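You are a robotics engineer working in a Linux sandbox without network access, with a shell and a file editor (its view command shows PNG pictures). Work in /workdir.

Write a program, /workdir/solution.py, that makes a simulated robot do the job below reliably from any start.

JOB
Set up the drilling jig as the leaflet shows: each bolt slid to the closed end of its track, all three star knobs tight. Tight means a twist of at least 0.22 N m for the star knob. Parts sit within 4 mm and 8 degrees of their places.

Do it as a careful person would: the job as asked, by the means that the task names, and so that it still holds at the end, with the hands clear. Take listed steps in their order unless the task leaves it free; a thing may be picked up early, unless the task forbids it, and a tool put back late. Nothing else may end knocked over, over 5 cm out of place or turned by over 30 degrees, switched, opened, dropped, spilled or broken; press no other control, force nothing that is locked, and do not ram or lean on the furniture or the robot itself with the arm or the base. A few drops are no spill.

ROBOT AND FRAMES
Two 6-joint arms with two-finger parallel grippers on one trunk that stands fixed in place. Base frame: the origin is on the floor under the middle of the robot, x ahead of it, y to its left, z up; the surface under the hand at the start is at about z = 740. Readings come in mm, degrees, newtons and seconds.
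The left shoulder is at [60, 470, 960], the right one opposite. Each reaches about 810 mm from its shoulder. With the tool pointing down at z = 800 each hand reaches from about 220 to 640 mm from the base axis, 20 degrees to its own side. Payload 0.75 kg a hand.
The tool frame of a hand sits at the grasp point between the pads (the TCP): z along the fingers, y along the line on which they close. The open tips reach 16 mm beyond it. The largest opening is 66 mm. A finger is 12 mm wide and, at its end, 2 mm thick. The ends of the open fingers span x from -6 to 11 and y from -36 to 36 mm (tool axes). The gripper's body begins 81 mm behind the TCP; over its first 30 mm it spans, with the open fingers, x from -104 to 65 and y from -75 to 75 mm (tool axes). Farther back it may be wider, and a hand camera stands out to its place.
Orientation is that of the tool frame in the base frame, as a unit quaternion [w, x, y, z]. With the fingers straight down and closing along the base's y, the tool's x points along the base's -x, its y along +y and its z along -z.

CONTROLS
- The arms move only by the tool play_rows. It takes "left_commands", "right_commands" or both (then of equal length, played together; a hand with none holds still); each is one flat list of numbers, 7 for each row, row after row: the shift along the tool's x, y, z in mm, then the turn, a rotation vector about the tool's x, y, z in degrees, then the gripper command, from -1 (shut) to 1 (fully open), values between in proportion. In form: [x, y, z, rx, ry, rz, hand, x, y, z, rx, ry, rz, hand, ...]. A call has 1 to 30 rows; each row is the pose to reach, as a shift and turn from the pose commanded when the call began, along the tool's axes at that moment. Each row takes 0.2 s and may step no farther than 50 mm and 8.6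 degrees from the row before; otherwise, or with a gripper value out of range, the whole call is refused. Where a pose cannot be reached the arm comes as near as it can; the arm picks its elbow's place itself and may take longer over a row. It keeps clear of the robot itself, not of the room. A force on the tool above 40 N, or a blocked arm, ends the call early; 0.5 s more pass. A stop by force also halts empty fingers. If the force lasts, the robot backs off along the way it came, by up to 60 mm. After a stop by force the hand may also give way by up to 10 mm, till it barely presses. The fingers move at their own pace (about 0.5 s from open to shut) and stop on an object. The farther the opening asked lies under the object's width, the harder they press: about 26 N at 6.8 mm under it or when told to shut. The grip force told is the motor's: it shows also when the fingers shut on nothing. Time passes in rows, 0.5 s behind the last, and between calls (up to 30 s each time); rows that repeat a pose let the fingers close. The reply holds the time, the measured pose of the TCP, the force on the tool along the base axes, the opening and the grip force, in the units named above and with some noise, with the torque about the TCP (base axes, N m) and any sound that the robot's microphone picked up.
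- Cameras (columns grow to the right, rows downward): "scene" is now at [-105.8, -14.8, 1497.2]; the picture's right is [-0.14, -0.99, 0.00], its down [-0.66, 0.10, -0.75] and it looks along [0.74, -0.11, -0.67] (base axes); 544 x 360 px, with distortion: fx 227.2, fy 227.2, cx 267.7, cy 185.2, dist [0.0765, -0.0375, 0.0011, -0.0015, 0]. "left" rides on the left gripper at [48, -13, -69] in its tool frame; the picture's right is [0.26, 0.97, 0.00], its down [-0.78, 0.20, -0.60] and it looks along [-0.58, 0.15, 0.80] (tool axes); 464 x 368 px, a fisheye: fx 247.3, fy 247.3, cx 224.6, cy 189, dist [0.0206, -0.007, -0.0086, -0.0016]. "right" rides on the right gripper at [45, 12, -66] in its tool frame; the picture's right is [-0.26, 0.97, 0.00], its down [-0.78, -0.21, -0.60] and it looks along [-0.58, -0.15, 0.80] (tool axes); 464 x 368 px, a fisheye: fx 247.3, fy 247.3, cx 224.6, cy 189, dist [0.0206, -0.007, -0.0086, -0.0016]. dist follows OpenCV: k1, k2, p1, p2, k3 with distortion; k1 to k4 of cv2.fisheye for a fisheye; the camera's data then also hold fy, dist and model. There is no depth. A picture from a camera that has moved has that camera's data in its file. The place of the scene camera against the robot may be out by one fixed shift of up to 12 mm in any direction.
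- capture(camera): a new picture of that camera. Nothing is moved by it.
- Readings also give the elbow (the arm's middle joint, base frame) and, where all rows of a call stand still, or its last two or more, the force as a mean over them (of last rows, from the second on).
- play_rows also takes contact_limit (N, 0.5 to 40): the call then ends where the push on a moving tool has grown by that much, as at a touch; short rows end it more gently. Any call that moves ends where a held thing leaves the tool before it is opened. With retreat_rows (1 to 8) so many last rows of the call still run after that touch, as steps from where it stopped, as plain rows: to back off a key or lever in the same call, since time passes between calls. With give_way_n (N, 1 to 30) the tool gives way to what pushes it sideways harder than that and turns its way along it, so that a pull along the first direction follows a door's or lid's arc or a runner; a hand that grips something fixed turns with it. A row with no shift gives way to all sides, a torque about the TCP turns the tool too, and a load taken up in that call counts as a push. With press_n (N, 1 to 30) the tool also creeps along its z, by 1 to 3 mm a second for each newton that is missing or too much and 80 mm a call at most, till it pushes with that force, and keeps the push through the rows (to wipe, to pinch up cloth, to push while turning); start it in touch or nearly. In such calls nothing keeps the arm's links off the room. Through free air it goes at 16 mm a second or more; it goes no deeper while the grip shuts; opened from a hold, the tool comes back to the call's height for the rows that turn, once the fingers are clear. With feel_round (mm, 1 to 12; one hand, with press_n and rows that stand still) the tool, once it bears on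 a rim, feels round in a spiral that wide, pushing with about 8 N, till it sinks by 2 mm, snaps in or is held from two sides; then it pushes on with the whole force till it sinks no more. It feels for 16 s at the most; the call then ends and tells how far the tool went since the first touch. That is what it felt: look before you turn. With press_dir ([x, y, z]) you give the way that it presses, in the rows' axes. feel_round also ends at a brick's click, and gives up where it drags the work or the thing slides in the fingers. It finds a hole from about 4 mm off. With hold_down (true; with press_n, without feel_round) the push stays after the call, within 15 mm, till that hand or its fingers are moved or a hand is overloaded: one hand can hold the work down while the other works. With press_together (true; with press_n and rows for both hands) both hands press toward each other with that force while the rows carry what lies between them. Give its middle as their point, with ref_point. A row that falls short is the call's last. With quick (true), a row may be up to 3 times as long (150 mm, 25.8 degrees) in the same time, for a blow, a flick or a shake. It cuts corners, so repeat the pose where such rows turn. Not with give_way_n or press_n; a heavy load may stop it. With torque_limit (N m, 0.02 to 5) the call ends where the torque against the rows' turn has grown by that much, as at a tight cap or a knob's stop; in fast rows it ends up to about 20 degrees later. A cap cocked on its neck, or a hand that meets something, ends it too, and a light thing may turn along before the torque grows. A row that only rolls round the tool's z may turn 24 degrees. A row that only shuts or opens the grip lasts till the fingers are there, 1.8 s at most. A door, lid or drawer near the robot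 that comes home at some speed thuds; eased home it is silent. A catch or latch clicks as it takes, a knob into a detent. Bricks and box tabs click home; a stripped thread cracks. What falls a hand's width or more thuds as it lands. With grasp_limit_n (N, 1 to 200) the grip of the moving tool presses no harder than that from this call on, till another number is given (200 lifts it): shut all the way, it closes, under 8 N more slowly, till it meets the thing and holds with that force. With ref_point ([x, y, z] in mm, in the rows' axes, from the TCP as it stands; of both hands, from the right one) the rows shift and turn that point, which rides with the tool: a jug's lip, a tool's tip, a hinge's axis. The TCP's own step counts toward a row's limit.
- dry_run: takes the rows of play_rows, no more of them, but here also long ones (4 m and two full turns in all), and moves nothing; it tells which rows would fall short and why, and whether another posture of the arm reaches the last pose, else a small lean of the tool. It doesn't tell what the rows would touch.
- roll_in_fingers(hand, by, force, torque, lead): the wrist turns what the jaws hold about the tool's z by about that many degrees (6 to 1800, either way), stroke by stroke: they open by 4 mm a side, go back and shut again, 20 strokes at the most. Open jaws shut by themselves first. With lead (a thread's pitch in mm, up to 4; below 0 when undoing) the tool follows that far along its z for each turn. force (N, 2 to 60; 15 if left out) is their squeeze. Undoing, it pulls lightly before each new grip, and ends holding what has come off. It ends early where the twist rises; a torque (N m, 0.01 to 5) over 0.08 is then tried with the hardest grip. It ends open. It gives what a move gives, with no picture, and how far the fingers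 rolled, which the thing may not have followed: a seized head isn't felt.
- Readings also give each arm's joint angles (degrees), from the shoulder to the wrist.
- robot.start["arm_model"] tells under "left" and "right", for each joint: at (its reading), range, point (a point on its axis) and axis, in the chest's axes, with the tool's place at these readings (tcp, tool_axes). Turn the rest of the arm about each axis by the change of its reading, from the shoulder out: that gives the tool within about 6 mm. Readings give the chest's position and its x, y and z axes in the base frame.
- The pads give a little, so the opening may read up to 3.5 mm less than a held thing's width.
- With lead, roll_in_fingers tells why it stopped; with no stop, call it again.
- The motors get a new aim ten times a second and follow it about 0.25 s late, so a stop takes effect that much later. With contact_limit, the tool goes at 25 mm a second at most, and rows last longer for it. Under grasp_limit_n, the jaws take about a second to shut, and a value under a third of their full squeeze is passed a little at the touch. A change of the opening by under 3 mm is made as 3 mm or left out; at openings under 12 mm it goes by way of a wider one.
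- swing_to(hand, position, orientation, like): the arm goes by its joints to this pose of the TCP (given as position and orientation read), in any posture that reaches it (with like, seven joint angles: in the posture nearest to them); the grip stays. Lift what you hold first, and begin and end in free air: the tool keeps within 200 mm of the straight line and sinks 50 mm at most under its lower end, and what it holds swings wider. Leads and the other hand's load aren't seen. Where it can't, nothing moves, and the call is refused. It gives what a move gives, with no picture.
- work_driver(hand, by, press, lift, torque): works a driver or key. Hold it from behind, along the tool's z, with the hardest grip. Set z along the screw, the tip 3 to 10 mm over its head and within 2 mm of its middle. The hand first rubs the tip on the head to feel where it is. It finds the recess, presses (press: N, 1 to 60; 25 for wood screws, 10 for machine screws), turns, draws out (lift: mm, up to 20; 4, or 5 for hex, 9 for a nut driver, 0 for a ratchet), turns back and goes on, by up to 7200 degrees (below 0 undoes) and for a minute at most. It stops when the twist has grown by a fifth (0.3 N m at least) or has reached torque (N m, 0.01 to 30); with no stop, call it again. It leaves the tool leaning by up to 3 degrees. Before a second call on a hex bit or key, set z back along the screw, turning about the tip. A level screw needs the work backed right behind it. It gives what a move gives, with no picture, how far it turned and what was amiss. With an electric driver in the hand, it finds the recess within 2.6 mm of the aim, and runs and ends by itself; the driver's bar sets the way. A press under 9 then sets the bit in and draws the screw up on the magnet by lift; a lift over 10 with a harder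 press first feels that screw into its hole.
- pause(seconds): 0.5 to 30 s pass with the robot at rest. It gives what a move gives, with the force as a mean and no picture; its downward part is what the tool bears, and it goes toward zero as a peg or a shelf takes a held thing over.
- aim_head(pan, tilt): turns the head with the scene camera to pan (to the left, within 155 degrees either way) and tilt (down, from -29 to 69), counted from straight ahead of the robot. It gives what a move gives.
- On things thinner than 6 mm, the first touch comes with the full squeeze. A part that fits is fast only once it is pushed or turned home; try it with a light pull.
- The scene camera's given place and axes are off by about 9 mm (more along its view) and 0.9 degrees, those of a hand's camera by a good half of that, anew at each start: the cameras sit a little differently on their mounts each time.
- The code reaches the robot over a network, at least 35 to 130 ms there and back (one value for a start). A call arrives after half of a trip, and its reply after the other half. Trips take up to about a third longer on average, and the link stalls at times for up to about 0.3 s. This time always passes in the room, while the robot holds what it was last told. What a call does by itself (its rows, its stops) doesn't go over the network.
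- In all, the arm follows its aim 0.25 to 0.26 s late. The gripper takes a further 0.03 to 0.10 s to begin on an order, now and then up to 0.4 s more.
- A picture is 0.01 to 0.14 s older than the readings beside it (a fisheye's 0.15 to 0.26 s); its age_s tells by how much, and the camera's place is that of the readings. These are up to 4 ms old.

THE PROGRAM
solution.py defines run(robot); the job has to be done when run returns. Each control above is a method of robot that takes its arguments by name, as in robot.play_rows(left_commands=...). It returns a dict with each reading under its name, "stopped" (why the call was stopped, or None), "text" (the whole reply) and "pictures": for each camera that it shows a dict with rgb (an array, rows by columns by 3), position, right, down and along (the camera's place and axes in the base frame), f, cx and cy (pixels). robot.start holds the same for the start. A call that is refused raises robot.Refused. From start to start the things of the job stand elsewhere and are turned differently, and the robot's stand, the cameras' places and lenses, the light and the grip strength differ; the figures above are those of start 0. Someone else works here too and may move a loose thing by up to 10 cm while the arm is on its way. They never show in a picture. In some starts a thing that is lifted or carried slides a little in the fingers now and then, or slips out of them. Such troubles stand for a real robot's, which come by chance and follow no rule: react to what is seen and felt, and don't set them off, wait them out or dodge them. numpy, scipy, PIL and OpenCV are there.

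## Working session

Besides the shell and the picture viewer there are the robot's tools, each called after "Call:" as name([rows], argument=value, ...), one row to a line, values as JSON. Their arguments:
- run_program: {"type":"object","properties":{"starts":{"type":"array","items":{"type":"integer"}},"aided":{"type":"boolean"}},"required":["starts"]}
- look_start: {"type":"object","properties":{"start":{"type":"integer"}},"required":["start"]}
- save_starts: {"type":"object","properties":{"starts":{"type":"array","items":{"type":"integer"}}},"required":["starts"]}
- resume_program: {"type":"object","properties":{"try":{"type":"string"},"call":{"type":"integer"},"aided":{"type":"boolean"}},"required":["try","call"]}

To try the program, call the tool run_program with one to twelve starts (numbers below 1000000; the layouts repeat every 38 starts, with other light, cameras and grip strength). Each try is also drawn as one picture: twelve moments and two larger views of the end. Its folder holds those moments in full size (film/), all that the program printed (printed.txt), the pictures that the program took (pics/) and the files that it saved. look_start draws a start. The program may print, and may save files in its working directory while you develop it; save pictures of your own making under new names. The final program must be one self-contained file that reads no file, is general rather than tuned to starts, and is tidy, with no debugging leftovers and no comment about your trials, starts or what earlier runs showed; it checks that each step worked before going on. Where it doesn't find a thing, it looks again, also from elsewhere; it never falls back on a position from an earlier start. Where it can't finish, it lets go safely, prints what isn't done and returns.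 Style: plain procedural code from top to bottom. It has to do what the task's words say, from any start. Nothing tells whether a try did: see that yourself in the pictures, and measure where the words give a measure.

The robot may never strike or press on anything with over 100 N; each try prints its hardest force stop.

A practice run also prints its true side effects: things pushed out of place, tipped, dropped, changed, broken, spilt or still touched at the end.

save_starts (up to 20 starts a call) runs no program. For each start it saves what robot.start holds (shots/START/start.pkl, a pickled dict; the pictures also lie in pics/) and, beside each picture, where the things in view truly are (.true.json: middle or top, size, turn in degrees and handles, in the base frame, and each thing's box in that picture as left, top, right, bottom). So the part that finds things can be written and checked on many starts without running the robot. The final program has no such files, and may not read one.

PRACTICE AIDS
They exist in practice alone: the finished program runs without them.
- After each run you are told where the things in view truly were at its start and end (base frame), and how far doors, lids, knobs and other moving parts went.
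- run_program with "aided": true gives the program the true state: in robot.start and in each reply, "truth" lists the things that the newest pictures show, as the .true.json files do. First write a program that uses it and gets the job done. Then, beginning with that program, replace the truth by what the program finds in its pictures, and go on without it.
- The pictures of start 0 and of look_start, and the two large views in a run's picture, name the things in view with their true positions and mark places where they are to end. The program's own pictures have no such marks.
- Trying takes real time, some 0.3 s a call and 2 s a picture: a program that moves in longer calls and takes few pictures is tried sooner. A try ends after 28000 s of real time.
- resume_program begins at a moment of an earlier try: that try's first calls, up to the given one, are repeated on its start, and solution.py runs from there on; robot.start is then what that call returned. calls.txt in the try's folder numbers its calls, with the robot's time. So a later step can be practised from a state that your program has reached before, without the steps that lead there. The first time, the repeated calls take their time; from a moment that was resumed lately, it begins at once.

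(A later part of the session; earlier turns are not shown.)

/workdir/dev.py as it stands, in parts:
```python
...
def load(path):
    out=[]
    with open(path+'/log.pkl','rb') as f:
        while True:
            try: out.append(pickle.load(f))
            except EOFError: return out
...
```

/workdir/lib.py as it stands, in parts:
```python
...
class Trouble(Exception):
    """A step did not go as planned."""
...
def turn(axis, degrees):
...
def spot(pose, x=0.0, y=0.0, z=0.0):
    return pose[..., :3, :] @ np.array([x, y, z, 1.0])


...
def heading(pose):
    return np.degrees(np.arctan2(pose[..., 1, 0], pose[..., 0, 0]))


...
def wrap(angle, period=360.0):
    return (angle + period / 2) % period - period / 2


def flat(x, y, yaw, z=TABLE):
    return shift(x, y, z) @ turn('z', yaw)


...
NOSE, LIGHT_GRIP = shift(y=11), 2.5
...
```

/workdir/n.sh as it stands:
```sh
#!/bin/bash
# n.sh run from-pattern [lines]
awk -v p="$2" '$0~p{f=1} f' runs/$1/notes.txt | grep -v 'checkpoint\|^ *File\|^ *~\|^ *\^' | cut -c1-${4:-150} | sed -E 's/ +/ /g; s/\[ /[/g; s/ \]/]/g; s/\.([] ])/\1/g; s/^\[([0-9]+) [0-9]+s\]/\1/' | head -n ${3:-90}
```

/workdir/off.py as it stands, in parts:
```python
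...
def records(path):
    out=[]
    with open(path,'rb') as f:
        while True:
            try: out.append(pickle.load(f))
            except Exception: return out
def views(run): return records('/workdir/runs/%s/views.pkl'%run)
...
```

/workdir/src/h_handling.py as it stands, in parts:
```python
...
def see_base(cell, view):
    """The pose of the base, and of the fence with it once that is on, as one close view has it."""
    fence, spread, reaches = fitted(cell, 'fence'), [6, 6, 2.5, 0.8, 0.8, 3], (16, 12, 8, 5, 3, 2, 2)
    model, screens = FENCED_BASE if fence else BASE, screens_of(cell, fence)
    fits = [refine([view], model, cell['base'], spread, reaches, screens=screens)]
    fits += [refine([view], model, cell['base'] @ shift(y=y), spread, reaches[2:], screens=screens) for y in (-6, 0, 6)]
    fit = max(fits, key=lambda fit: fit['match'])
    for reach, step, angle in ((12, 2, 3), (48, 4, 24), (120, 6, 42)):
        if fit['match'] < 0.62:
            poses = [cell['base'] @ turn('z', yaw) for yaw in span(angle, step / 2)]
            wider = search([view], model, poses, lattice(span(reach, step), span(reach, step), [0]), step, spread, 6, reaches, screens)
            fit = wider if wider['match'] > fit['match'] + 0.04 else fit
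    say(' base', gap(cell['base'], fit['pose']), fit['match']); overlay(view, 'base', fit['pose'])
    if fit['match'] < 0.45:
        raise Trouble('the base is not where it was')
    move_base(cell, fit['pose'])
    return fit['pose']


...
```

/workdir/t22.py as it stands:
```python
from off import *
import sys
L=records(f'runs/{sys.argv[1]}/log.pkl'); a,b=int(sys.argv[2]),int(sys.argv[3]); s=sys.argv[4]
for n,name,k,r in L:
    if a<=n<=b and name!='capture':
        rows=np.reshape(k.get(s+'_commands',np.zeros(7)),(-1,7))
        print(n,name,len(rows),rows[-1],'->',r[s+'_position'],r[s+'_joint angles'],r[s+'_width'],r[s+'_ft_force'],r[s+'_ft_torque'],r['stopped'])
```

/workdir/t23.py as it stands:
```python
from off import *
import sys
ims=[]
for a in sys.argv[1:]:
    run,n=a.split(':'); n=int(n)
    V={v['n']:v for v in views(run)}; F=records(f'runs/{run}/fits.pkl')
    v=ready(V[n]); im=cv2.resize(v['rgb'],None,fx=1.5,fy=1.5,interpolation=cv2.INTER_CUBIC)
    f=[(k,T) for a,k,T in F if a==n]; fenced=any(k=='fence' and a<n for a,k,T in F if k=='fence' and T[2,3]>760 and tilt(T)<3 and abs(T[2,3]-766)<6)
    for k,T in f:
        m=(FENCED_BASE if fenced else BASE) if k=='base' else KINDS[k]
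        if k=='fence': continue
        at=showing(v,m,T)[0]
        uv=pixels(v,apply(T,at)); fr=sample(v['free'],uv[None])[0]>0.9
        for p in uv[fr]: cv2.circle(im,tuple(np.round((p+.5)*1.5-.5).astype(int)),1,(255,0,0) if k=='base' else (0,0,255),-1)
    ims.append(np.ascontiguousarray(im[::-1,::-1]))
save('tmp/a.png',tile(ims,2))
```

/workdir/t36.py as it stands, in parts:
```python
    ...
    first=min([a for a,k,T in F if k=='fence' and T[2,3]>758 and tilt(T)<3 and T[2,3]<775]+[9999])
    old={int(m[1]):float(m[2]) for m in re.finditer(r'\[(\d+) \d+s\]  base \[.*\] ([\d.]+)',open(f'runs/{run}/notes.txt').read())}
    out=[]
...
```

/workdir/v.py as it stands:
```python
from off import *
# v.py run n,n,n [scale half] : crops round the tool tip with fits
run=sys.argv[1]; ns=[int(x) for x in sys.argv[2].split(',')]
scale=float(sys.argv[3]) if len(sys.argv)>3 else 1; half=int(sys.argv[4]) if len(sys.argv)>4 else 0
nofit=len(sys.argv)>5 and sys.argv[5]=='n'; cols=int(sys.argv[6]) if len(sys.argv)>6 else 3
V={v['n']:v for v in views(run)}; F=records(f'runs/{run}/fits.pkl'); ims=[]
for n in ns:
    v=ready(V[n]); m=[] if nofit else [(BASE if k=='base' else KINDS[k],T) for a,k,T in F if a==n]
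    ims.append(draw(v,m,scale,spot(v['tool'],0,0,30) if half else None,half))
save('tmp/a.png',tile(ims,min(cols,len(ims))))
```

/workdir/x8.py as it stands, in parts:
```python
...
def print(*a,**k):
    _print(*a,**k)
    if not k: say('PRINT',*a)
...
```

View /workdir/tmp/a.png

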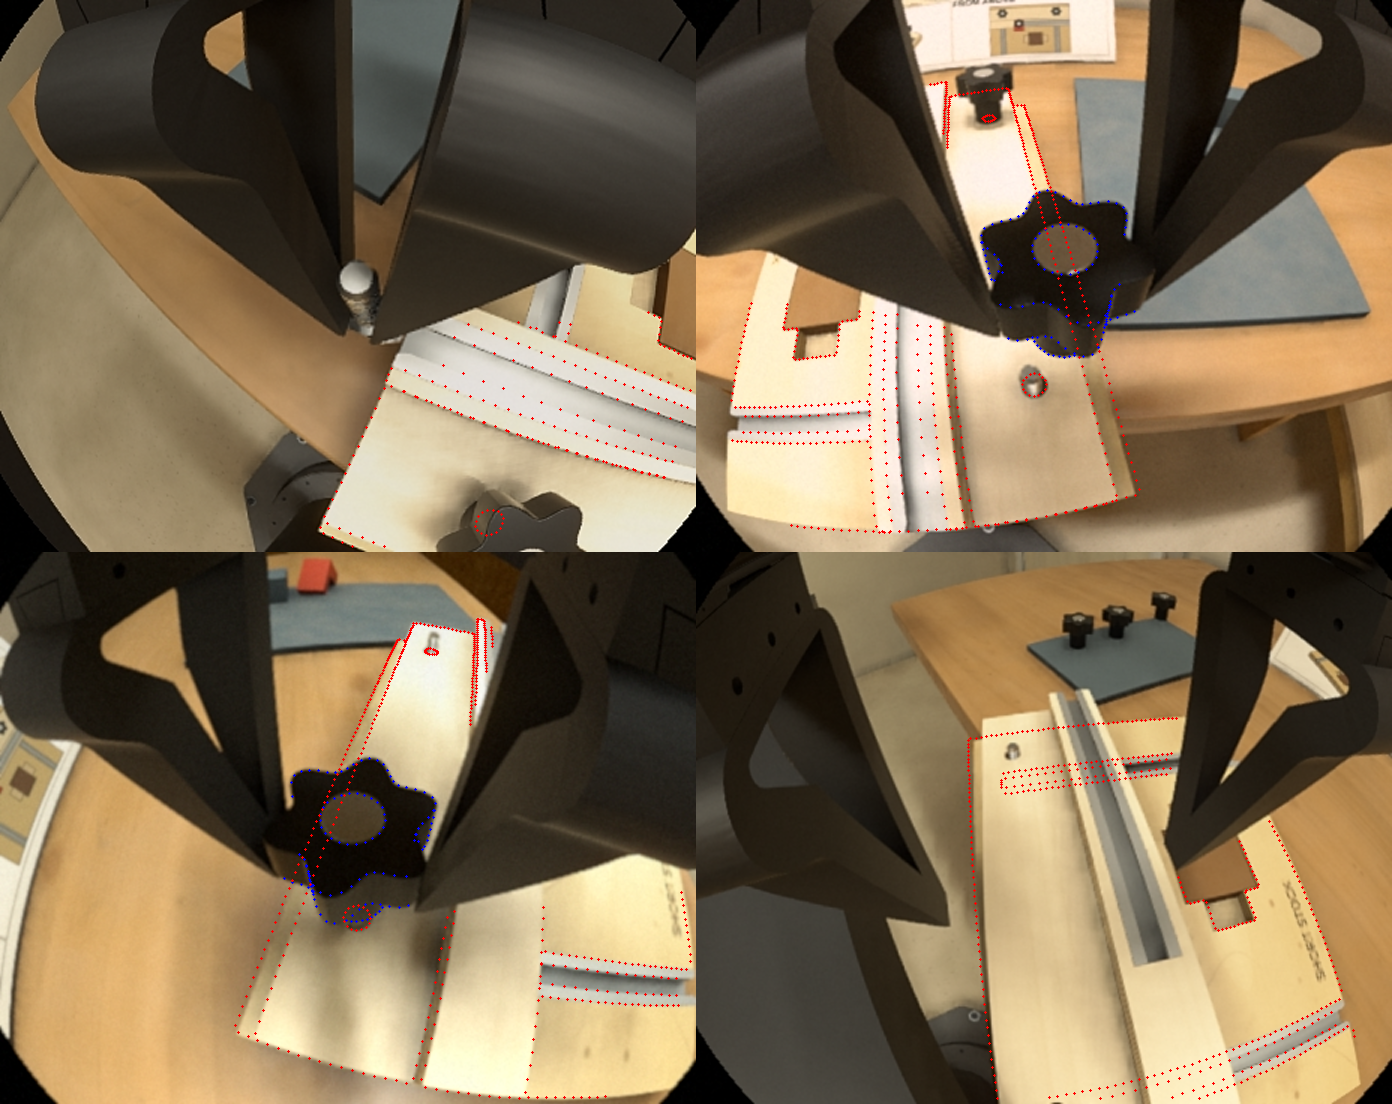

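```bash
cd /workdir && python - <<'E'
p='src/h_handling.py'; s=open(p).read()
s=s.replace("""    for reach, step, angle in ((12, 2, 3), (48, 4, 24), (120, 6, 42)):
        if fit['match'] < 0.62:""","""    for reach, step, angle, enough in ((12, 2, 3, 0.62), (48, 4, 24, 0.54), (120, 6, 42, 0.45)):
        if fit['match'] < enough:""")
s=s.replace("fit = wider if wider['match'] > fit['match'] + 0.04 else fit","fit = wider if wider['match'] > max(fit['match'] + 0.04, 0.3 + reach / 800) else fit")
s=s.replace("""    if fit['match'] < 0.45:
        raise Trouble('the base is not where it was')""","""    if fit['match'] < 0.32:
        raise Trouble('the base is not where it was')""")
open(p,'w').write(s)
E
./n.sh 032_start6 'STEP the first bolt' 190 170
```

```text
108 STEP the first bolt
108 take bolt left cost 4.0 grip 3 lean 0.91 to (array([342., -10., 766]), 0)
111 loose bolt True [434.9 296.2 770.2] moved [-1.4 -1.7 -0.1 0.2 0.7 -1.4] m 0.6 tilt 0.2
116 took True w 6.1
118 load bolt w 6.1 moved [0.6 -0.1 0.1 0.2 2.5 0.5] m 0.66
121 take bolt right cost 0.0 grip 9 lean 0.0 to None
124 loose bolt True [345 -10.1 785.9] moved [-0.9 2.7 -0.1 -0.1 0 -0] m 0.53 tilt 0.1
129 took True w 6.1
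131 load bolt w 6.1 moved [0.5 0.3 0.7 0.3 2.3 -0.6] m 0.63
131 base [-0.7 -0.7 0.9 0.2 0.1 -0.1] 0.86
138 base [0 0.3 0.8 0.2 0.1 -0] 0.9
138 stood [-2.3 1 -0 -0.2 0.1 0.6] 0.6 w 44.1
143 base [0.3 -0.2 0.8 0.2 0.1 -0] 0.78
143 stood [0.9 1.2 -0 0.2 0.1 -1] 0.54 w 6.1
143 yerr 0.42 tilt 0 at [0.2 0 16.9] lean 0.61 elbow 79.04 head -179.41
150 base [-0.6 0.5 0.3 0.2 -0.1 -0.1] 0.9
162 FEED -1.2/3.4(0.9) 1.9/3.5(-0.1) 2.4/3.3(1.1) 3.0/1.8(1.3) 7.2/1.4(0.5) 9.8/1.2(0.6) w 7.0
163 base [-0.3 6.2 1 0.1 0.1 0.2] 0.83
163 NOSE [0.1 4.3 0.1 -0.2]
166 FEED 4.3/0.1(1.3) 6.2/0.1(-0.0) 8.8/0.3(0.7) 10.6/0.1(1.2) w 7.2
167 base [0.3 6 0.9 0.2 0.1 0] 0.84
167 NOSE [0.6 5.4 0.3 0.1]
170 FEED 5.4/0.3(1.6) 6.8/0.6(0.7) 8.5/0.5(1.2) 10.4/0.7(1.4) w 7.2
171 base [0 6 1.1 0.2 0.2 0.1] 0.83
171 NOSE [0.4 5 0.6 0.2]
175 FEED 5.0/0.6(1.5) 6.2/0.4(1.3) 7.4/0.5(1.6) 8.7/0.5(1.4) 10.4/0.7(1.5) w 7.2
176 base [-0.1 6 0.9 0.2 0.2 -0] 0.86
176 NOSE [0.4 4.8 1 -0.1]
183 <play_rows> stopped in row 6 (right hand): the held thing left the tool 
183 PRINT Trouble: the right arm was stopped (stopped in row 6 (right hand): the held thing left the tool; the commanded pose is now the measured one)
187 base [0.3 -11.1 0.8 0.3 0 0.8] 0.64
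195 parts fe 0.66 kn 0.79 kn 0.76 kn 0.65 bo 0.57 bo 0.57 st 0.69 in 0.75 bo 0.35
195 STEP the first bolt
195 take bolt left cost 4.0 grip 15 lean 0.84 to (array([342., -10., 766]), 0)
198 loose bolt True [514.9 274 769.5] moved [-1.3 -2.2 0.1 -0.6 0.6 1.8] m 0.61 tilt 0.19
203 took True w 6.1
205 load bolt w 6.1 moved [0.5 -0.1 0.6 -0.4 1.5 -0.1] m 0.72
208 take bolt right cost 0.0 grip 9 lean 0.0 to None
211 loose bolt True [343.7 -7.5 785.6] moved [-0.6 2.4 -0.4 -0 0 -0.6] m 0.56 tilt 0.03
215 took True w 6.1
217 load bolt w 6.1 moved [0.5 0.3 0.8 0.4 2.2 0.2] m 0.61
217 base [-1.3 -16.2 0.8 0.3 0.2 -0.1] 0.84
223 base [0.2 -0.6 1 0.2 0.2 -0.1] 0.87
223 stood [-2.7 0.7 -0 -0.2 0 0.5] 0.54 w 44.1
228 base [0.1 0.1 1.1 0.2 0.1 -0] 0.8
228 stood [0.1 0.5 0 0.2 -0 1] 0.58 w 6.1
228 yerr -0.62 tilt 0 at [0.7 -0.2 20.2] lean 0.71 elbow 78.07 head -179.36
233 base [-0.3 -0.2 1 0.1 -0 -0] 0.86
255 FEED -0.6/2.4(0.4) 2.4/2.8(-0.1) 2.9/3.4(1.0) 3.4/3.6(0.9) 3.6/3.5(1.3) 4.3/3.5(1.6) 4.6/3.5(1.3) 5.6/3.1(1.7) 6.4/2.9(2.0) 7.0/2.7(1.5) 7.8/2.9(2.4) 8.4/2.7(
256 base [-1 1.6 1.2 0.2 0 -0.5] 0.8
256 NOSE [1.4 13.6 1.4 0.7]
258 FEED 13.6/1.4(0.3) 18.0/1.9(-0.2) 26.2/2.4(0.8) w 7.5
259 base [0.5 0.7 1.2 0.2 -0 0.1] 0.84
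259 NOSE [1 26.2 2.6 -0.2]
261 push 1 0.01 2.0
263 base [-0.3 -0.5 1 0.3 0.2 -0] 0.88
263 in track [0.1 -151.2 0.1 0.2 0.2 -0] 0.33
266 <play_rows> stopped in row 1 (right hand): the force on the tool passed its limit at 40 N (the readings are from after the stop) 
266 PRINT Trouble: the right arm was stopped (stopped in row 1 (right hand): the force on the tool passed its limit at 40 N (the readings are from after the stop);
270 base [1.6 1 0.7 0.1 -0 0.1] 0.88
270 STEP the first bolt
270 push 1 0.51 2.0
272 base [-1.3 -0.9 0.9 0.3 0.1 -0.1] 0.87
272 in track [0.1 -151.4 0.1 0.1 0.2 -0] 0.37
283 base [-1.3 4.5 0.1 -0.7 -0.5 -1.9] 0.83
289 base [-8.4 -5.6 0.2 0.3 0.2 -5.4] 0.73
289 in track [-0.2 -2 -0.1 0.5 -0.3 0] 0.33
297 LATE [3.3 -0.7 0.4 1.5 1.1 -0.2] [-3 1.1 -0.1 -0.7 -0.7 -0.4] 5
299 base [5.1 10.4 0.7 -0.8 -0.6 3] 0.76
305 base [-8.4 -4.2 0.2 0.3 0.2 -4.9] 0.69
305 in track [-0.1 2.1 -0.1 0.1 -0.2 0] 0.38
305 true insert [20 -41 21] -89 0; bolt [-101 68 38] 178 0; bolt [-101 29 38] -180 0;
305 place cost 3.67 staying 12.74
305 drag [373.3 29.8 740] 60.45 -> [382 49.8 740] 80.45
308 base [-0.5 37.7 1.4 -0.1 -0.2 0] 0.88
308 dragged to [340.3 48 740] 60.46
308 STEP the second bolt
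308 take bolt left cost 1.15 grip 14 lean 9.28 to None
310 loose bolt True [568.2 273.4 770.3] moved [1.7 -2.3 -0.2 -0.5 0.7 -4] m 0.59 tilt 0.08
318 took True w 6.1
320 load bolt w 6.1 moved [-0.1 -0.1 0.5 -0.4 -1.1 0] m 0.74
320 base [1.3 -0.8 0.7 0.1 -0.2 -0.1] 0.89
326 base [0.3 -0.1 0.3 -0 -0.4 0] 0.84
326 stood [-0.1 -0.7 0 -0.1 -0.1 0.9] 0.59 w 44.1
331 base [-0.3 -0.2 0.7 0 -0.2 -0] 0.87
331 stood [-0.9 -1.4 0 -0 -0 -0.8] 0.47 w 6.1
331 yerr 0.14 tilt 0 at [5.9 0 17.8] lean 10.06 elbow 71.38 head 11.57
338 base [-0.1 0 1 -0 -0.2 0.1] 0.86
348 FEED -1.0/2.6(0.8) 1.7/4.0(-0.9) 3.8/3.2(1.7) 5.5/3.6(1.1) 7.4/4.9(-0.9) 10.5/3.9(1.1) w 7.8
349 base [-1.4 2.2 1.5 -0.2 -0.2 1.1] 0.9
349 NOSE [0.5 5.5 3.5 -1.5]
351 FEED 5.5/3.5(0.5) 8.8/6.0(-1.7) 11.8/5.5(0.8) w 8.4
352 base [-1.5 2.5 1.8 -0.4 -0.2 1] 0.89
352 NOSE [1.2 6.6 5 -1.3]
353 FEED 6.6/5.0(0.1) 11.6/3.8(1.7) w 8.4
354 base [-0.8 2.3 1.3 -0.2 -0.2 1] 0.89
354 NOSE [1 6.7 4.8 -1.5]
355 FEED 6.7/4.8(0.4) 10.5/5.4(0.7) w 8.4
356 base [-0.9 1.8 1.4 -0.2 -0.2 0.7] 0.87
356 NOSE [1.1 6.8 5.4 -1.1]
361 load bolt w 6.4 moved [0.5 -0 0.2 -0.2 0.8 -2.1] m 0.56
361 base [0.2 0.7 0.5 -0 -0.2 -0] 0.9
371 base [0.1 -0 0.3 0.1 -0.4 0] 0.89
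371 stood [0.3 -1.2 -0 -0.2 -0.1 -2.6] 0.6 w 44.4
376 base [-0.5 -0.4 0.6 -0 -0.2 -0] 0.85
376 stood [-2.4 -1.3 0 -0.4 0 -1] 0.38 w 6.1
376 yerr 0.86 tilt 0 at [2.9 -0.6 14.9] lean 9.35 elbow 75.73 head 7.28
381 base [0.2 -0.3 1 -0.1 -0.1 0.1] 0.88
393 FEED -0.5/3.5(-0.5) 2.1/3.5(0.2) 5.0/4.1(0.7) 6.8/4.6(0.3) 8.3/4.6(1.3) 9.0/4.8(2.4) 10.4/4.2(0.6) w 7.0
394 base [-1.8 3.3 1.2 -0.2 -0 1.4] 0.91
394 NOSE [0.9 4.1 4.2 -1.6]
396 FEED 4.1/4.2(-0.3) 8.2/3.3(1.1) 9.9/3.1(2.1) w 7.2
397 base [-1 2.5 1.2 -0.1 -0.1 1] 0.91
397 NOSE [1 4.8 3.5 -1.4]
400 FEED 4.8/3.5(0.9) 7.3/3.3(1.4) 9.2/3.2(1.1) 10.9/3.5(0.7) w 7.0
401 base [-1.8 3.1 1.4 -0.4 -0.3 1.3] 0.9
401 NOSE [1 4.7 2.8 -1.3]
403 FEED 4.7/2.8(0.2) 8.6/2.3(1.1) 10.9/2.3(0.8) w 7.0
404 base [-1.2 0.9 1.8 -0.6 -0.4 1] 0.9
404 NOSE [0.8 7.4 1.7 -1.1]
409 load bolt w 7.0 moved [-8.8 0.9 9.4 0.9 24.1 -4.2] m 0.27
409 base [0.2 1.4 1.8 -1.3 -0.7 -1] 0.73
418 base [-0.1 -0.8 0.9 -0.2 -0.4 0.7] 0.93
418 stood [0.6 -1 -0 -0.4 0.1 2.6] 0.69 w 44.1
423 base [0.9 0.5 0.3 -0.1 -0.2 -0.1] 0.88
423 stood [-0.4 -2.3 -0 0.3 0.1 -0.8] 0.39 w 6.1
423 yerr -0.96 tilt 0 at [5.5 -0.1 20.3] lean 10.4 elbow 85.31 head 11.22
431 base [-1.4 2.8 2.8 -0.8 -0.3 -1.2] 0.75
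439 FEED 0.7/3.3(-0.4) 3.8/3.6(-1.0) 7.5/3.9(0.2) 9.7/3.9(0.3) w 7.0
440 base [0.4 -0.4 3 -0.7 -0.3 0] 0.79
440 NOSE [-0.1 9.4 4.4 -0.1]
445 FEED 9.4/4.4(-0.1) 12.9/3.6(2.4) 15.7/5.4(0.3) 19.2/5.3(-0.5) 23.2/4.5(-0.3) 28.3/4.5(0.6) w 7.2
446 base [-0.3 -1.4 3.2 -1.1 0.1 0.3] 0.74
446 NOSE [0.2 28.5 4.7 -0.6]
448 push 0 0.01 2.0
450 base [1.5 -1.1 0.6 -0.1 -0.5 0.9] 0.9
450 in track [0.2 -151.4 -0.1 0 0.3 0] 0.48
460 base [-0.6 0.8 -0.4 -2.7 -1.8 -0.2] 0.78
466 base [1.2 -0.7 -0.3 -2.6 -1.9 0.1] 0.81
466 in track [0 0.3 -0.1 -0.7 0.1 -0] 0.63
466 true insert [19 -41 23] -90 3; bolt [-100 68 32] 178 3; bolt [-101 30 34] 178 3; bolt [100 68 38] 1 3;
466 STEP the fence
466 take fence right cost 0.54 grip 2 lean 10.21 to None
470 loose fence True [509.4 -217.1 765.5] moved [-4.8 1.6 0.6 0.5 0.2 0.1] m 0.72 tilt 0.66
475 took True w 29.9
477 load fence w 29.9 moved [0.4 0.1 -0.5 0.6 -0.2 -0.1] m 0.62
477 base [-2.5 4.1 3.5 -1.1 -0.4 -0.6] 0.84
481 load fence w 29.9 moved [0.2 0.1 -0.2 0.2 -0.4 0.1] m 0.62
481 base [-0.1 -0 3.4 -1.3 -0.2 -0.3] 0.83
481 hover 0 0 0 [0.7 -1.8 5.7 -0 0.5 0.5]
484 sink [2.2 -1.2 4.6 0.2 1.1 -0.3] -4.82
486 sink [1.9 -0.1 5.2 0.7 1.7 -0.2] -2.35
488 sink [1.3 0 4.3 0.8 1.9 -0.1] -1.03
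490 sink [0 1.1 2.6 1 2 0.2] -0.4
492 sink [0.3 1.3 1.6 1.1 2.1 -0] 1.35
494 sink [1.6 0.4 -2 1 2.2 -0.4] 0.48
495 sink [1.2 0.7 -3.3 1.1 2.2 -0.3] 1.75
496 sink [1.2 0.6 -5.7 1.2 2.3 -0.1] 1.81
500 sink [1.9 3.3 18.5 2.1 2.3 -0.2] 20.02
501 sink [2.1 4.6 18 2.1 2.2 -0.4] 19.52
502 sink [2.1 5.1 17.8 2.2 2.2 -0.4] 19.27
506 base [-0.4 -0.9 2.4 -0.2 -1 2.2] 0.42
506 PRINT Trouble: the base is not where it was
508 base [0.4 0.5 1.8 -1.9 -0.8 1] 0.54
508 fence [0.4 0.7 0.4 0 -0 0.3] 0.39
508 STEP the fence
510 base [-0.9 -1.5 2.4 -0.1 -1.1 1.4] 0.41
510 PRINT Trouble: the base is not where it was
512 base [0.2 0 1.9 -1.9 -0.8 -0.1] 0.53
512 fence [0.2 0.8 0.3 0 0 0.2] 0.39
512 STEP the fence
514 base [-1.5 -1.6 2.4 -0.1 -1 1.3] 0.41
514 PRINT Trouble: the base is not where it was
516 base [-0.1 -0 2 -1.8 -0.8 0.1] 0.55
516 fence [0.3 0.7 0.4 0 0 0.3] 0.4
516 STEP the fence
518 base [-1.1 -1.3 2.4 -0.1 -1 1.3] 0.41
518 PRINT Trouble: the base is not where it was
520 base [-0.1 -0.3 2 -1.9 -0.9 -0] 0.55
520 fence [0.3 0.6 0.4 0 -0 0.2] 0.4
520 STEP the fence
522 base [-1.1 -0.9 2.2 -0.2 -1 1.1] 0.42
522 PRINT Trouble: the base is not where it was
524 base [0.2 0.4 2.1 -1.9 -0.8 -0.1] 0.54
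524 fence [0.3 0.7 0.4 0 0 0.3] 0.39
524 STEP the fence
526 base [-1.3 -1.8 2.3 -0.1 -1.1 1.5] 0.4
526 PRINT Trouble: the base is not where it was
528 base [-0 -0.1 2 -1.9 -0.8 -0] 0.54
528 fence [0.3 0.7 0.4 0 0 0.3] 0.4
```

```bash
cd /workdir && python v.py 032_start6 150,163,167,176,187,233 3.5 60 n 3 && python t22.py 032_start6 150 186 right | cut -c1-230; python - <<'E'
from off import *
for v in views('032_start6'):
    if 140<v['n']<260:
        print(v['n'],[(t['name'][:9],t['centre'],t['yaw'],t['tilt']) for t in v['truth'] if t['name'] in('jig base','track bolt') and t['centre'][1]<200])
print(pickle.load(open('runs/032_start6/ck_108.pkl','rb'))[1]['edge'])
E
```

```text
151 play_rows 1 [-0.5  1.1 -0.  -0.3 -0.1  0.3 -1. ] -> [447.7, -101.3, 793.5] [44.1, 49.3, 0.0, 63.8, -1.5, 69.0, -25.2] 6.1 [-1.3, -1.0, 0.5] [0.01, -0.09, 0.02] None
152 play_rows 1 [ 0.7 -0.1 -0.   0.   0.2  0.1 -1. ] -> [446.9, -102.3, 793.5] [44.1, 49.3, 0.0, 63.8, -1.6, 69.4, -25.2] 6.1 [-3.9, -4.6, 1.8] [0.12, -0.11, 0.01] None
153 play_rows 1 [-1.  -0.  -0.   0.  -0.3  0.1 -1. ] -> [446.7, -102.7, 793.5] [44.1, 49.3, 0.0, 63.7, -1.6, 69.6, -24.8] 6.1 [-5.0, -5.4, 2.1] [-0.05, 0.08, 0.05] None
154 play_rows 1 [-0.   0.   0.9  0.   0.  -0.  -1. ] -> [447.1, -102.3, 793.5] [44.1, 49.3, 0.0, 63.7, -1.6, 69.5, -24.8] 6.1 [-4.2, -4.2, 2.1] [-0.11, 0.03, 0.11] None
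155 play_rows 1 [-0.   0.   0.9  0.   0.  -0.  -1. ] -> [446.7, -102.3, 792.4] [44.1, 49.4, 0.0, 63.7, -1.6, 69.4, -24.8] 6.1 [-6.3, -5.5, 2.9] [-0.13, 0.04, 0.09] None
156 play_rows 1 [ 0.4 -0.7 -5.9  0.2 -0.4  0.1 -1. ] -> [446.7, -102.2, 792.4] [44.1, 49.4, 0.0, 63.7, -1.5, 69.4, -24.8] 6.1 [3.5, 2.5, -1.1] [-0.16, 0.03, -0.06] None
157 play_rows 1 [-0.8  1.7 -0.  -0.5 -0.2 -0.7 -1. ] -> [446.8, -101.7, 792.3] [44.0, 49.4, 0.0, 63.7, -1.2, 69.3, -25.3] 6.1 [3.7, 3.0, -1.0] [-0.15, 0.06, -0.07] None
158 play_rows 5 [-0.5  1.8 -0.  -0.5 -0.1  0.  -1. ] -> [444.5, -99.9, 792.3] [44.0, 49.4, 0.0, 63.8, -0.3, 69.3, -25.7] 7.0 [7.8, 7.1, -1.1] [-0.12, 0.05, -0.07] None
159 play_rows 5 [-0.3  2.7 -0.  -0.8 -0.1 -0.  -1. ] -> [444.1, -100.4, 792.0] [43.8, 49.4, 0.0, 63.8, 0.3, 69.4, -25.9] 7.2 [8.5, 5.8, -1.2] [-0.14, 0.02, -0.05] None
160 play_rows 5 [ 1.   2.5  8.  -0.8  0.5 -0.2 -1. ] -> [443.5, -100.7, 790.5] [43.6, 49.4, 0.0, 64.2, 0.9, 69.1, -26.5] 7.2 [3.8, 3.1, 0.8] [-0.11, 0.04, -0.1] None
161 play_rows 5 [-1.5  1.5  0.6 -0.4 -0.4 -0.2 -1. ] -> [440.0, -99.2, 790.0] [43.7, 49.5, 0.0, 64.2, 1.5, 69.4, -26.7] 7.0 [-4.9, -6.1, 2.8] [-0.04, 0.11, -0.13] None
162 play_rows 5 [-0.2  2.2 -0.  -0.6 -0.1  0.2 -1. ] -> [438.3, -97.3, 789.7] [43.8, 49.5, 0.0, 64.2, 2.2, 69.3, -26.8] 7.0 [-0.7, -1.6, 2.7] [-0.12, -0.03, -0.03] None
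164 play_rows 5 [-1.4  1.5 -0.  -0.4 -0.4 -0.2 -1. ] -> [436.8, -95.5, 789.8] [43.8, 49.6, 0.0, 64.1, 2.8, 69.5, -26.9] 7.0 [-3.5, -4.9, 2.9] [-0.09, 0.06, -0.11] None
165 play_rows 5 [ 1.1  2.7 -0.  -0.8  0.3  0.  -1. ] -> [434.7, -94.5, 790.0] [43.9, 49.7, 0.0, 63.9, 3.4, 69.9, -27.3] 7.0 [-2.0, -1.5, 3.2] [0.0, 0.01, -0.18] None
166 play_rows 5 [ 0.5  2.1 -0.  -0.6  0.2  0.  -1. ] -> [433.1, -94.3, 789.7] [43.9, 49.6, 0.0, 64.0, 3.7, 70.1, -27.6] 7.2 [3.1, 1.6, 2.6] [-0.08, -0.03, -0.08] None
168 play_rows 5 [-0.9  1.2 -0.  -0.4 -0.3 -0.1 -1. ] -> [431.4, -93.7, 789.9] [43.9, 49.7, 0.0, 64.0, 4.3, 70.3, -27.8] 7.0 [-5.2, -5.5, 1.4] [0.04, -0.11, -0.08] None
169 play_rows 5 [ 0.7  2.1 -0.  -0.6  0.2 -0.  -1. ] -> [429.9, -93.6, 789.8] [43.9, 49.7, 0.0, 64.0, 4.7, 70.6, -27.8] 7.2 [-5.0, -5.1, 0.2] [0.07, -0.19, -0.08] None
170 play_rows 5 [ 0.   1.6 -0.  -0.5  0.  -0.1 -1. ] -> [428.4, -92.6, 789.9] [43.9, 49.7, 0.0, 64.0, 5.1, 70.8, -28.3] 7.2 [1.1, 0.8, 2.2] [-0.04, -0.15, -0.08] None
172 play_rows 5 [-0.9  1.3 -0.  -0.4 -0.2 -0.1 -1. ] -> [427.0, -92.2, 789.8] [43.9, 49.7, 0.0, 64.0, 5.5, 70.9, -28.0] 7.2 [-3.9, -4.9, 1.6] [-0.01, -0.17, -0.05] None
173 play_rows 5 [-0.   1.5 -0.  -0.4 -0.  -0.  -1. ] -> [426.2, -91.5, 789.8] [43.8, 49.7, 0.0, 64.0, 5.8, 71.0, -28.2] 7.2 [-0.9, -2.0, 1.2] [-0.02, -0.18, -0.07] None
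174 play_rows 5 [ 0.   1.2 -0.  -0.4  0.  -0.  -1. ] -> [425.1, -91.3, 789.8] [43.8, 49.7, 0.0, 64.0, 6.1, 71.2, -28.5] 7.2 [-1.1, -1.1, 0.7] [0.05, -0.12, -0.07] None
175 play_rows 5 [ 0.4  1.4 -0.  -0.4  0.1  0.  -1. ] -> [423.6, -90.9, 789.9] [43.8, 49.7, 0.0, 64.0, 6.6, 71.4, -28.6] 7.2 [-3.0, -3.0, 1.2] [0.03, -0.16, -0.1] None
177 play_rows 5 [-1.1 -8.  -2.2  0.1 -0.5  0.1 -1. ] -> [424.0, -90.4, 789.9] [43.7, 50.0, 0.0, 63.5, 6.9, 71.8, -29.3] 7.2 [-11.6, -10.1, 1.9] [-0.01, -0.11, -0.07] None
178 play_rows 5 [ 0.3 -5.9 -0.8 -0.   0.1  0.5 -1. ] -> [425.1, -89.6, 790.2] [43.7, 50.5, 0.0, 62.5, 6.9, 72.6, -29.3] 7.2 [-13.2, -9.9, 2.0] [-0.02, -0.1, -0.06] None
179 play_rows 5 [ 0.7 -5.5 -0.7 -0.   0.2  0.5 -1. ] -> [427.9, -89.0, 790.3] [43.5, 51.2, 0.0, 61.0, 6.9, 73.6, -28.9] 7.2 [-14.1, -9.5, 2.3] [0.09, -0.06, -0.11] None
180 play_rows 5 [ 2.2 -4.8 -0.6 -0.   0.6  0.5 -1. ] -> [429.7, -89.1, 790.5] [43.4, 51.9, 0.0, 59.6, 6.8, 74.8, -28.8] 7.2 [-13.9, -7.8, 1.1] [0.08, -0.04, -0.09] None
181 play_rows 5 [ 2.3 -4.2 -0.6 -0.   0.6  0.4 -1. ] -> [432.1, -90.6, 791.5] [43.2, 52.4, 0.0, 58.5, 6.5, 75.9, -28.7] 7.2 [-13.1, -7.7, 0.7] [0.07, -0.1, -0.11] None
182 play_rows 5 [ 1.5 -3.3 -0.5 -0.   0.4  0.2 -1. ] -> [432.5, -91.0, 791.7] [43.1, 52.7, 0.0, 58.0, 6.5, 76.5, -28.9] 7.2 [-14.1, -7.2, 0.8] [0.1, -0.03, -0.11] None
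183 play_rows 10 [28.2 69.9 -9.   7.6 -0.3 -1.4 -1. ] -> [399.2, -97.5, 818.0] [47.0, 42.1, 0.0, 72.6, 2.0, 69.3, -23.6] 0.0 [-3.8, -3.1, 0.2] [0.09, -0.02, -0.05] stopped in row 6 (right hand): the held thing left the tool; the c
184 play_rows 1 [ 0.   0.   0.   0.   0.   0.  -0.6] -> [399.4, -97.6, 818.1] [47.0, 42.1, 0.0, 72.6, 1.9, 69.3, -23.6] 11.9 [-2.9, -2.4, 0.4] [0.13, -0.07, -0.04] None
185 play_rows 7 [  0.    1.3 -48.2   0.5  -0.9   0.1  -0.6] -> [397.9, -98.0, 855.1] [47.0, 39.2, 0.0, 70.5, 2.0, 74.8, -23.6] 11.9 [-0.9, -1.3, -5.5] [0.07, -0.08, 0.02] None
186 play_rows 10 [-65.9  96.5 -25.4 -11.6  -7.   24.6   1. ] -> [334.6, -3.4, 894.3] [54.6, 38.9, 0.0, 64.2, 14.1, 73.7, 6.3] 65.8 [-7.8, -11.4, -0.2] [0.01, -0.06, 0.11] None
143 [('jig base', [380.0, 40.0, 753.0], 69.0, 0), ('track bol', [397.0, -105.0, 786.0], -111.0, 0)]
150 [('jig base', [380.0, 40.0, 753.0], 69.0, 0), ('track bol', [448.0, -95.0, 783.0], -110.0, 2)]
163 [('jig base', [380.0, 40.0, 753.0], 69.0, 0), ('track bol', [437.0, -90.0, 778.0], -113.0, 2)]
167 [('jig base', [380.0, 40.0, 753.0], 69.0, 0), ('track bol', [431.0, -87.0, 778.0], -115.0, 2)]
171 [('jig base', [380.0, 40.0, 753.0], 69.0, 0), ('track bol', [426.0, -85.0, 779.0], -114.0, 3)]
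176 [('jig base', [380.0, 40.0, 753.0], 69.0, 0), ('track bol', [421.0, -83.0, 779.0], -116.0, 3)]
187 [('jig base', [383.0, 39.0, 753.0], 69.0, 0), ('track bol', [426.0, -84.0, 778.0], -116.0, 0)]
189 [('jig base', [383.0, 39.0, 753.0], 69.0, 0), ('track bol', [426.0, -84.0, 778.0], -116.0, 0)]
191 [('jig base', [383.0, 39.0, 753.0], 69.0, 0), ('track bol', [426.0, -84.0, 778.0], -116.0, 0)]
193 [('jig base', [383.0, 39.0, 753.0], 69.0, 0), ('track bol', [426.0, -84.0, 778.0], -116.0, 0)]
195 [('jig base', [383.0, 39.0, 753.0], 69.0, 0), ('track bol', [426.0, -84.0, 778.0], -116.0, 0)]
198 [('jig base', [383.0, 39.0, 753.0], 69.0, 0), ('track bol', [426.0, -84.0, 778.0], -116.0, 0)]
205 [('jig base', [383.0, 39.0, 753.0], 69.0, 0), ('track bol', [426.0, -84.0, 778.0], -116.0, 0), ('track bol', [340.0, -8.0, 807.0], 178.0, 1)]
211 [('jig base', [383.0, 39.0, 753.0], 69.0, 0), ('track bol', [426.0, -84.0, 778.0], -115.0, 0), ('track bol', [341.0, -10.0, 786.0], 178.0, 0)]
217 [('jig base', [383.0, 39.0, 753.0], 69.0, 0), ('track bol', [426.0, -84.0, 778.0], -115.0, 0), ('track bol', [389.0, -98.0, 810.0], -110.0, 1)]
223 [('jig base', [383.0, 39.0, 753.0], 69.0, 0), ('track bol', [426.0, -84.0, 778.0], -115.0, 0), ('track bol', [403.0, -109.0, 786.0], -110.0, 0)]
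228 [('jig base', [383.0, 39.0, 753.0], 69.0, 0), ('track bol', [426.0, -84.0, 778.0], -115.0, 0), ('track bol', [402.0, -109.0, 787.0], -110.0, 0)]
233 [('jig base', [383.0, 39.0, 753.0], 69.0, 0), ('track bol', [426.0, -84.0, 778.0], -115.0, 0), ('track bol', [453.0, -95.0, 785.0], -112.0, 1)]
256 [('jig base', [381.0, 38.0, 753.0], 69.0, 0), ('track bol', [415.0, -82.0, 778.0], -107.0, 0), ('track bol', [437.0, -90.0, 778.0], -101.0, 2)]
259 [('jig base', [381.0, 38.0, 753.0], 69.0, 0), ('track bol', [403.0, -77.0, 778.0], -111.0, 0), ('track bol', [425.0, -85.0, 779.0], -111.0, 3)]
297.0
```

View /workdir/tmp/a.png

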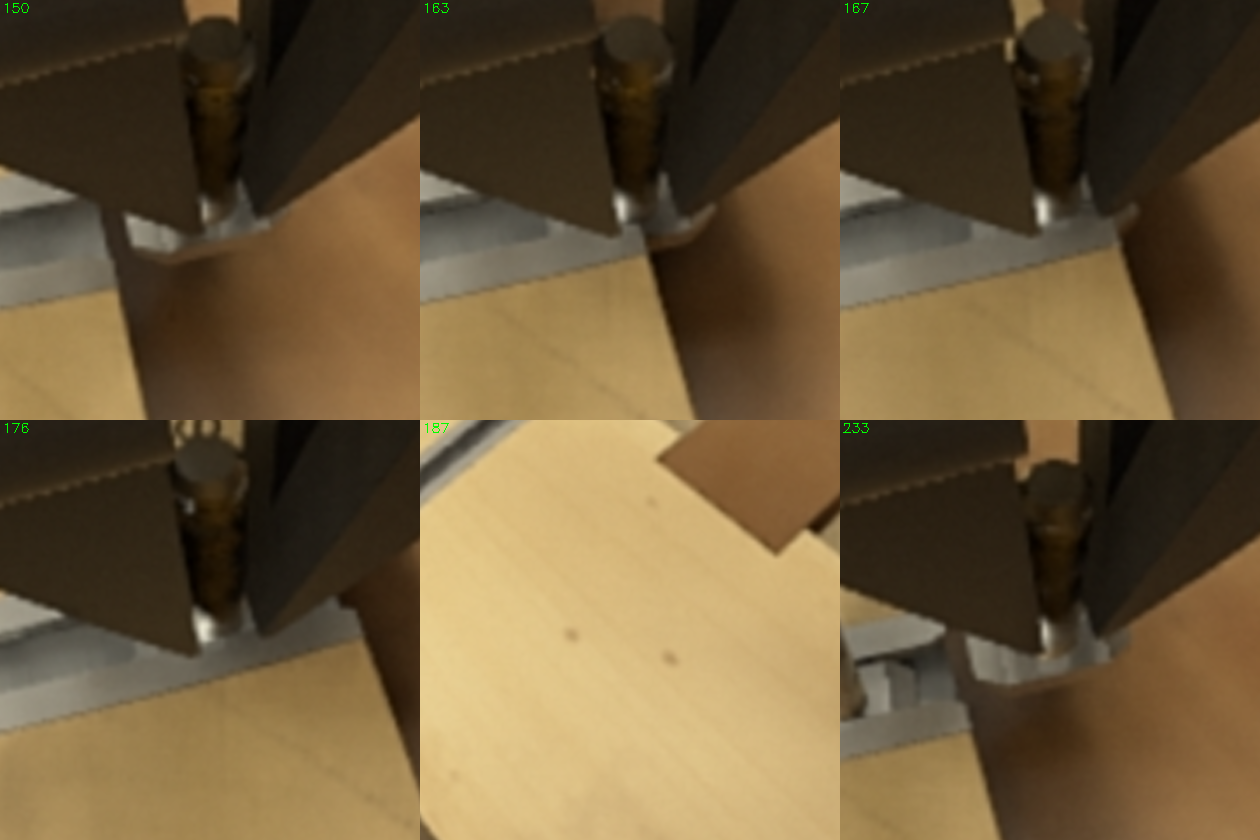

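```bash
cd /workdir && python t23.py 032_start6:163 032_start6:176 032_start6:397 032_start5:160; cat > t37.py <<'E'
from off import *
import re
for run in sys.argv[1:]:
    V={v['n']:v for v in views(run)}; F={a:T for a,k,T in records(f'runs/{run}/fits.pkl') if k=='base'}
    ns=[(int(m[1]),m[2]) for m in re.finditer(r'\[(\d+) \d+s\]  NOSE \[(.*)\]',open(f'runs/{run}/notes.txt').read())]
    out=[]
    for n,txt in ns:
        prev=max(a for a in F if a<n); tr=V[n]['truth']
        def tb(n): return [t for t in V[n]['truth'] if t['name']=='jig base'][0]
        b=tb(n); B=flat(*b['centre'][:2],b['yaw']); 
        if abs(wrap(heading(B)-heading(F[n])))>90: B=B@turn('z',180)
        bolt=min([t for t in tr if t['name']=='track bolt'],key=lambda t:norm(t['centre']-spot(V[n]['tool'])))
        p=spot(inv(B),*bolt['centre']); third=p[2]>55
        true=(150-p[0]+11 if third else p[1]+111); z=p[2]-20-(50 if third else 18)
        nose=np.array(txt.split(),float)
        out.append('%d:%.0f/%.0f(z%.1f/%.0f,b%.0f)'%(n,nose[1],true,nose[2],z,norm(np.subtract(b['centre'],tb(prev)['centre']))))
    print(run[4:],*out)
E
python t37.py 032_start{0,1,2,3,4,5,6,7,8,9,10,11}
```

```text
start0 176:10/11(z0.9/0,b0) 183:28/28(z0.5/0,b0) 261:11/11(z-1.7/0,b0) 265:27/29(z-1.1/1,b0) 568:10/10(z-0.0/0,b0) 573:27/27(z0.5/1,b0)
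start1 174:6/6(z3.6/3,b2) 178:10/9(z4.5/0,b2) 184:28/28(z3.7/0,b1) 245:8/5(z3.5/2,b2) 250:26/25(z3.9/0,b1) 562:12/10(z1.8/1,b0) 567:29/27(z0.4/0,b0)
start2 186:10/9(z-0.1/0,b2) 192:30/29(z0.5/2,b0) 265:10/10(z-3.2/0,b1) 271:30/29(z-2.9/1,b0) 587:10/9(z0.2/-1,b0) 592:27/27(z1.4/-1,b0)
start3 168:9/8(z0.3/0,b0) 175:28/26(z0.9/1,b0) 247:8/6(z0.3/0,b3) 253:27/25(z0.2/1,b0) 553:10/8(z0.3/0,b0) 559:26/25(z1.0/0,b0)
start4
start5 150:8/6(z0.5/1,b1) 161:10/10(z-0.0/2,b11) 240:5/3(z3.8/3,b4) 243:4/3(z4.2/3,b4) 246:4/1(z4.8/4,b4) 249:4/2(z5.8/5,b3) 285:3/2(z2.6/3,b4) 289:5/4(z3.5/3,b4) 292:6/4(z4.0/3,b3) 295:7/4(z5.0/4,b2) 336:7/6(z0.3/0,b1) 341:26/25(z0.9/1,b0) 402:9/9(z1.2/1,b0) 408:28/26(z0.8/0,b0) 915:11/11(z1.6/0,b0) 920:29/28(z0.9/0,b0)
start6 163:4/11(z0.1/0,b0) 167:5/18(z0.3/0,b0) 171:5/23(z0.6/1,b0) 176:5/29(z1.0/1,b0) 256:14/13(z1.4/0,b2) 259:26/26(z2.6/1,b0) 349:6/4(z3.5/5,b3) 352:7/5(z5.0/6,b3) 354:7/4(z4.8/5,b3) 356:7/5(z5.4/5,b2) 394:4/3(z4.2/4,b3) 397:5/3(z3.5/3,b3) 401:5/2(z2.8/3,b4) 404:7/5(z1.7/3,b1) 440:9/8(z4.4/8,b0) 446:28/27(z4.7/8,b0)
start7 158:12/11(z1.0/1,b0) 163:30/28(z0.4/0,b0) 220:8/7(z0.1/0,b0) 226:28/27(z0.2/0,b0) 611:2/2(z-4.7/0,b0) 648:8/7(z3.2/4,b0) 654:26/26(z2.1/0,b0)
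start8 158:10/10(z1.1/1,b0) 163:28/28(z1.5/1,b0) 226:5/4(z3.6/3,b3) 230:6/3(z2.5/1,b3) 232:8/6(z1.3/0,b0) 238:31/28(z1.7/0,b0) 613:9/9(z-2.6/0,b0) 623:26/27(z-1.5/1,b0)
start9 176:6/5(z3.0/3,b2) 179:6/4(z3.0/3,b2) 182:6/5(z3.1/3,b2) 185:5/4(z3.3/3,b3) 229:11/10(z1.1/1,b0) 233:27/27(z1.0/1,b0) 310:10/9(z0.7/0,b0) 315:29/28(z0.6/1,b0) 627:13/12(z0.4/0,b0) 632:30/29(z1.5/1,b0)
start10 149:7/5(z0.8/1,b1) 156:27/25(z0.8/0,b0) 219:7/6(z2.9/-1,b1) 222:7/6(z3.3/-1,b4) 228:19/17(z2.6/-2,b6) 231:29/27(z2.1/-2,b0) 567:14/12(z2.8/-2,b0) 571:30/28(z2.5/-2,b0)
start11 204:10/10(z2.7/1,b0) 210:26/27(z2.4/0,b0) 283:11/10(z0.3/0,b0) 288:27/26(z1.2/1,b0) 587:12/11(z1.9/0,b0) 591:26/26(z1.9/0,b0)Traceback (most recent call last):
  File "/workdir/t23.py", line 7, in <module>
    v=ready(V[n]); im=cv2.resize(v['rgb'],None,fx=1.5,fy=1.5,interpolation=cv2.INTER_CUBIC)
            ~^^^
KeyError: 160
```

View /workdir/tmp/a.png

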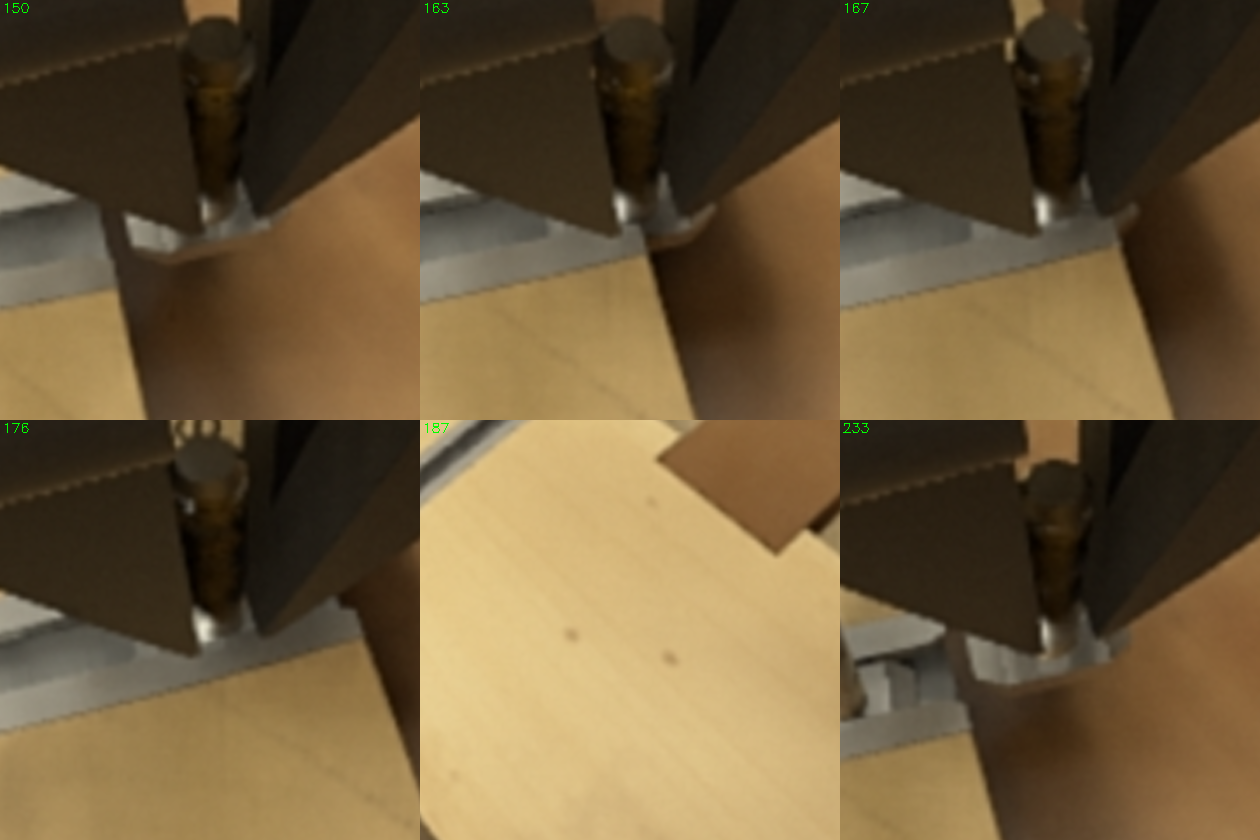

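```bash
cd /workdir && python t23.py 032_start6:163 032_start6:176 032_start6:150 032_start5:161
```

```text
(no output)
```

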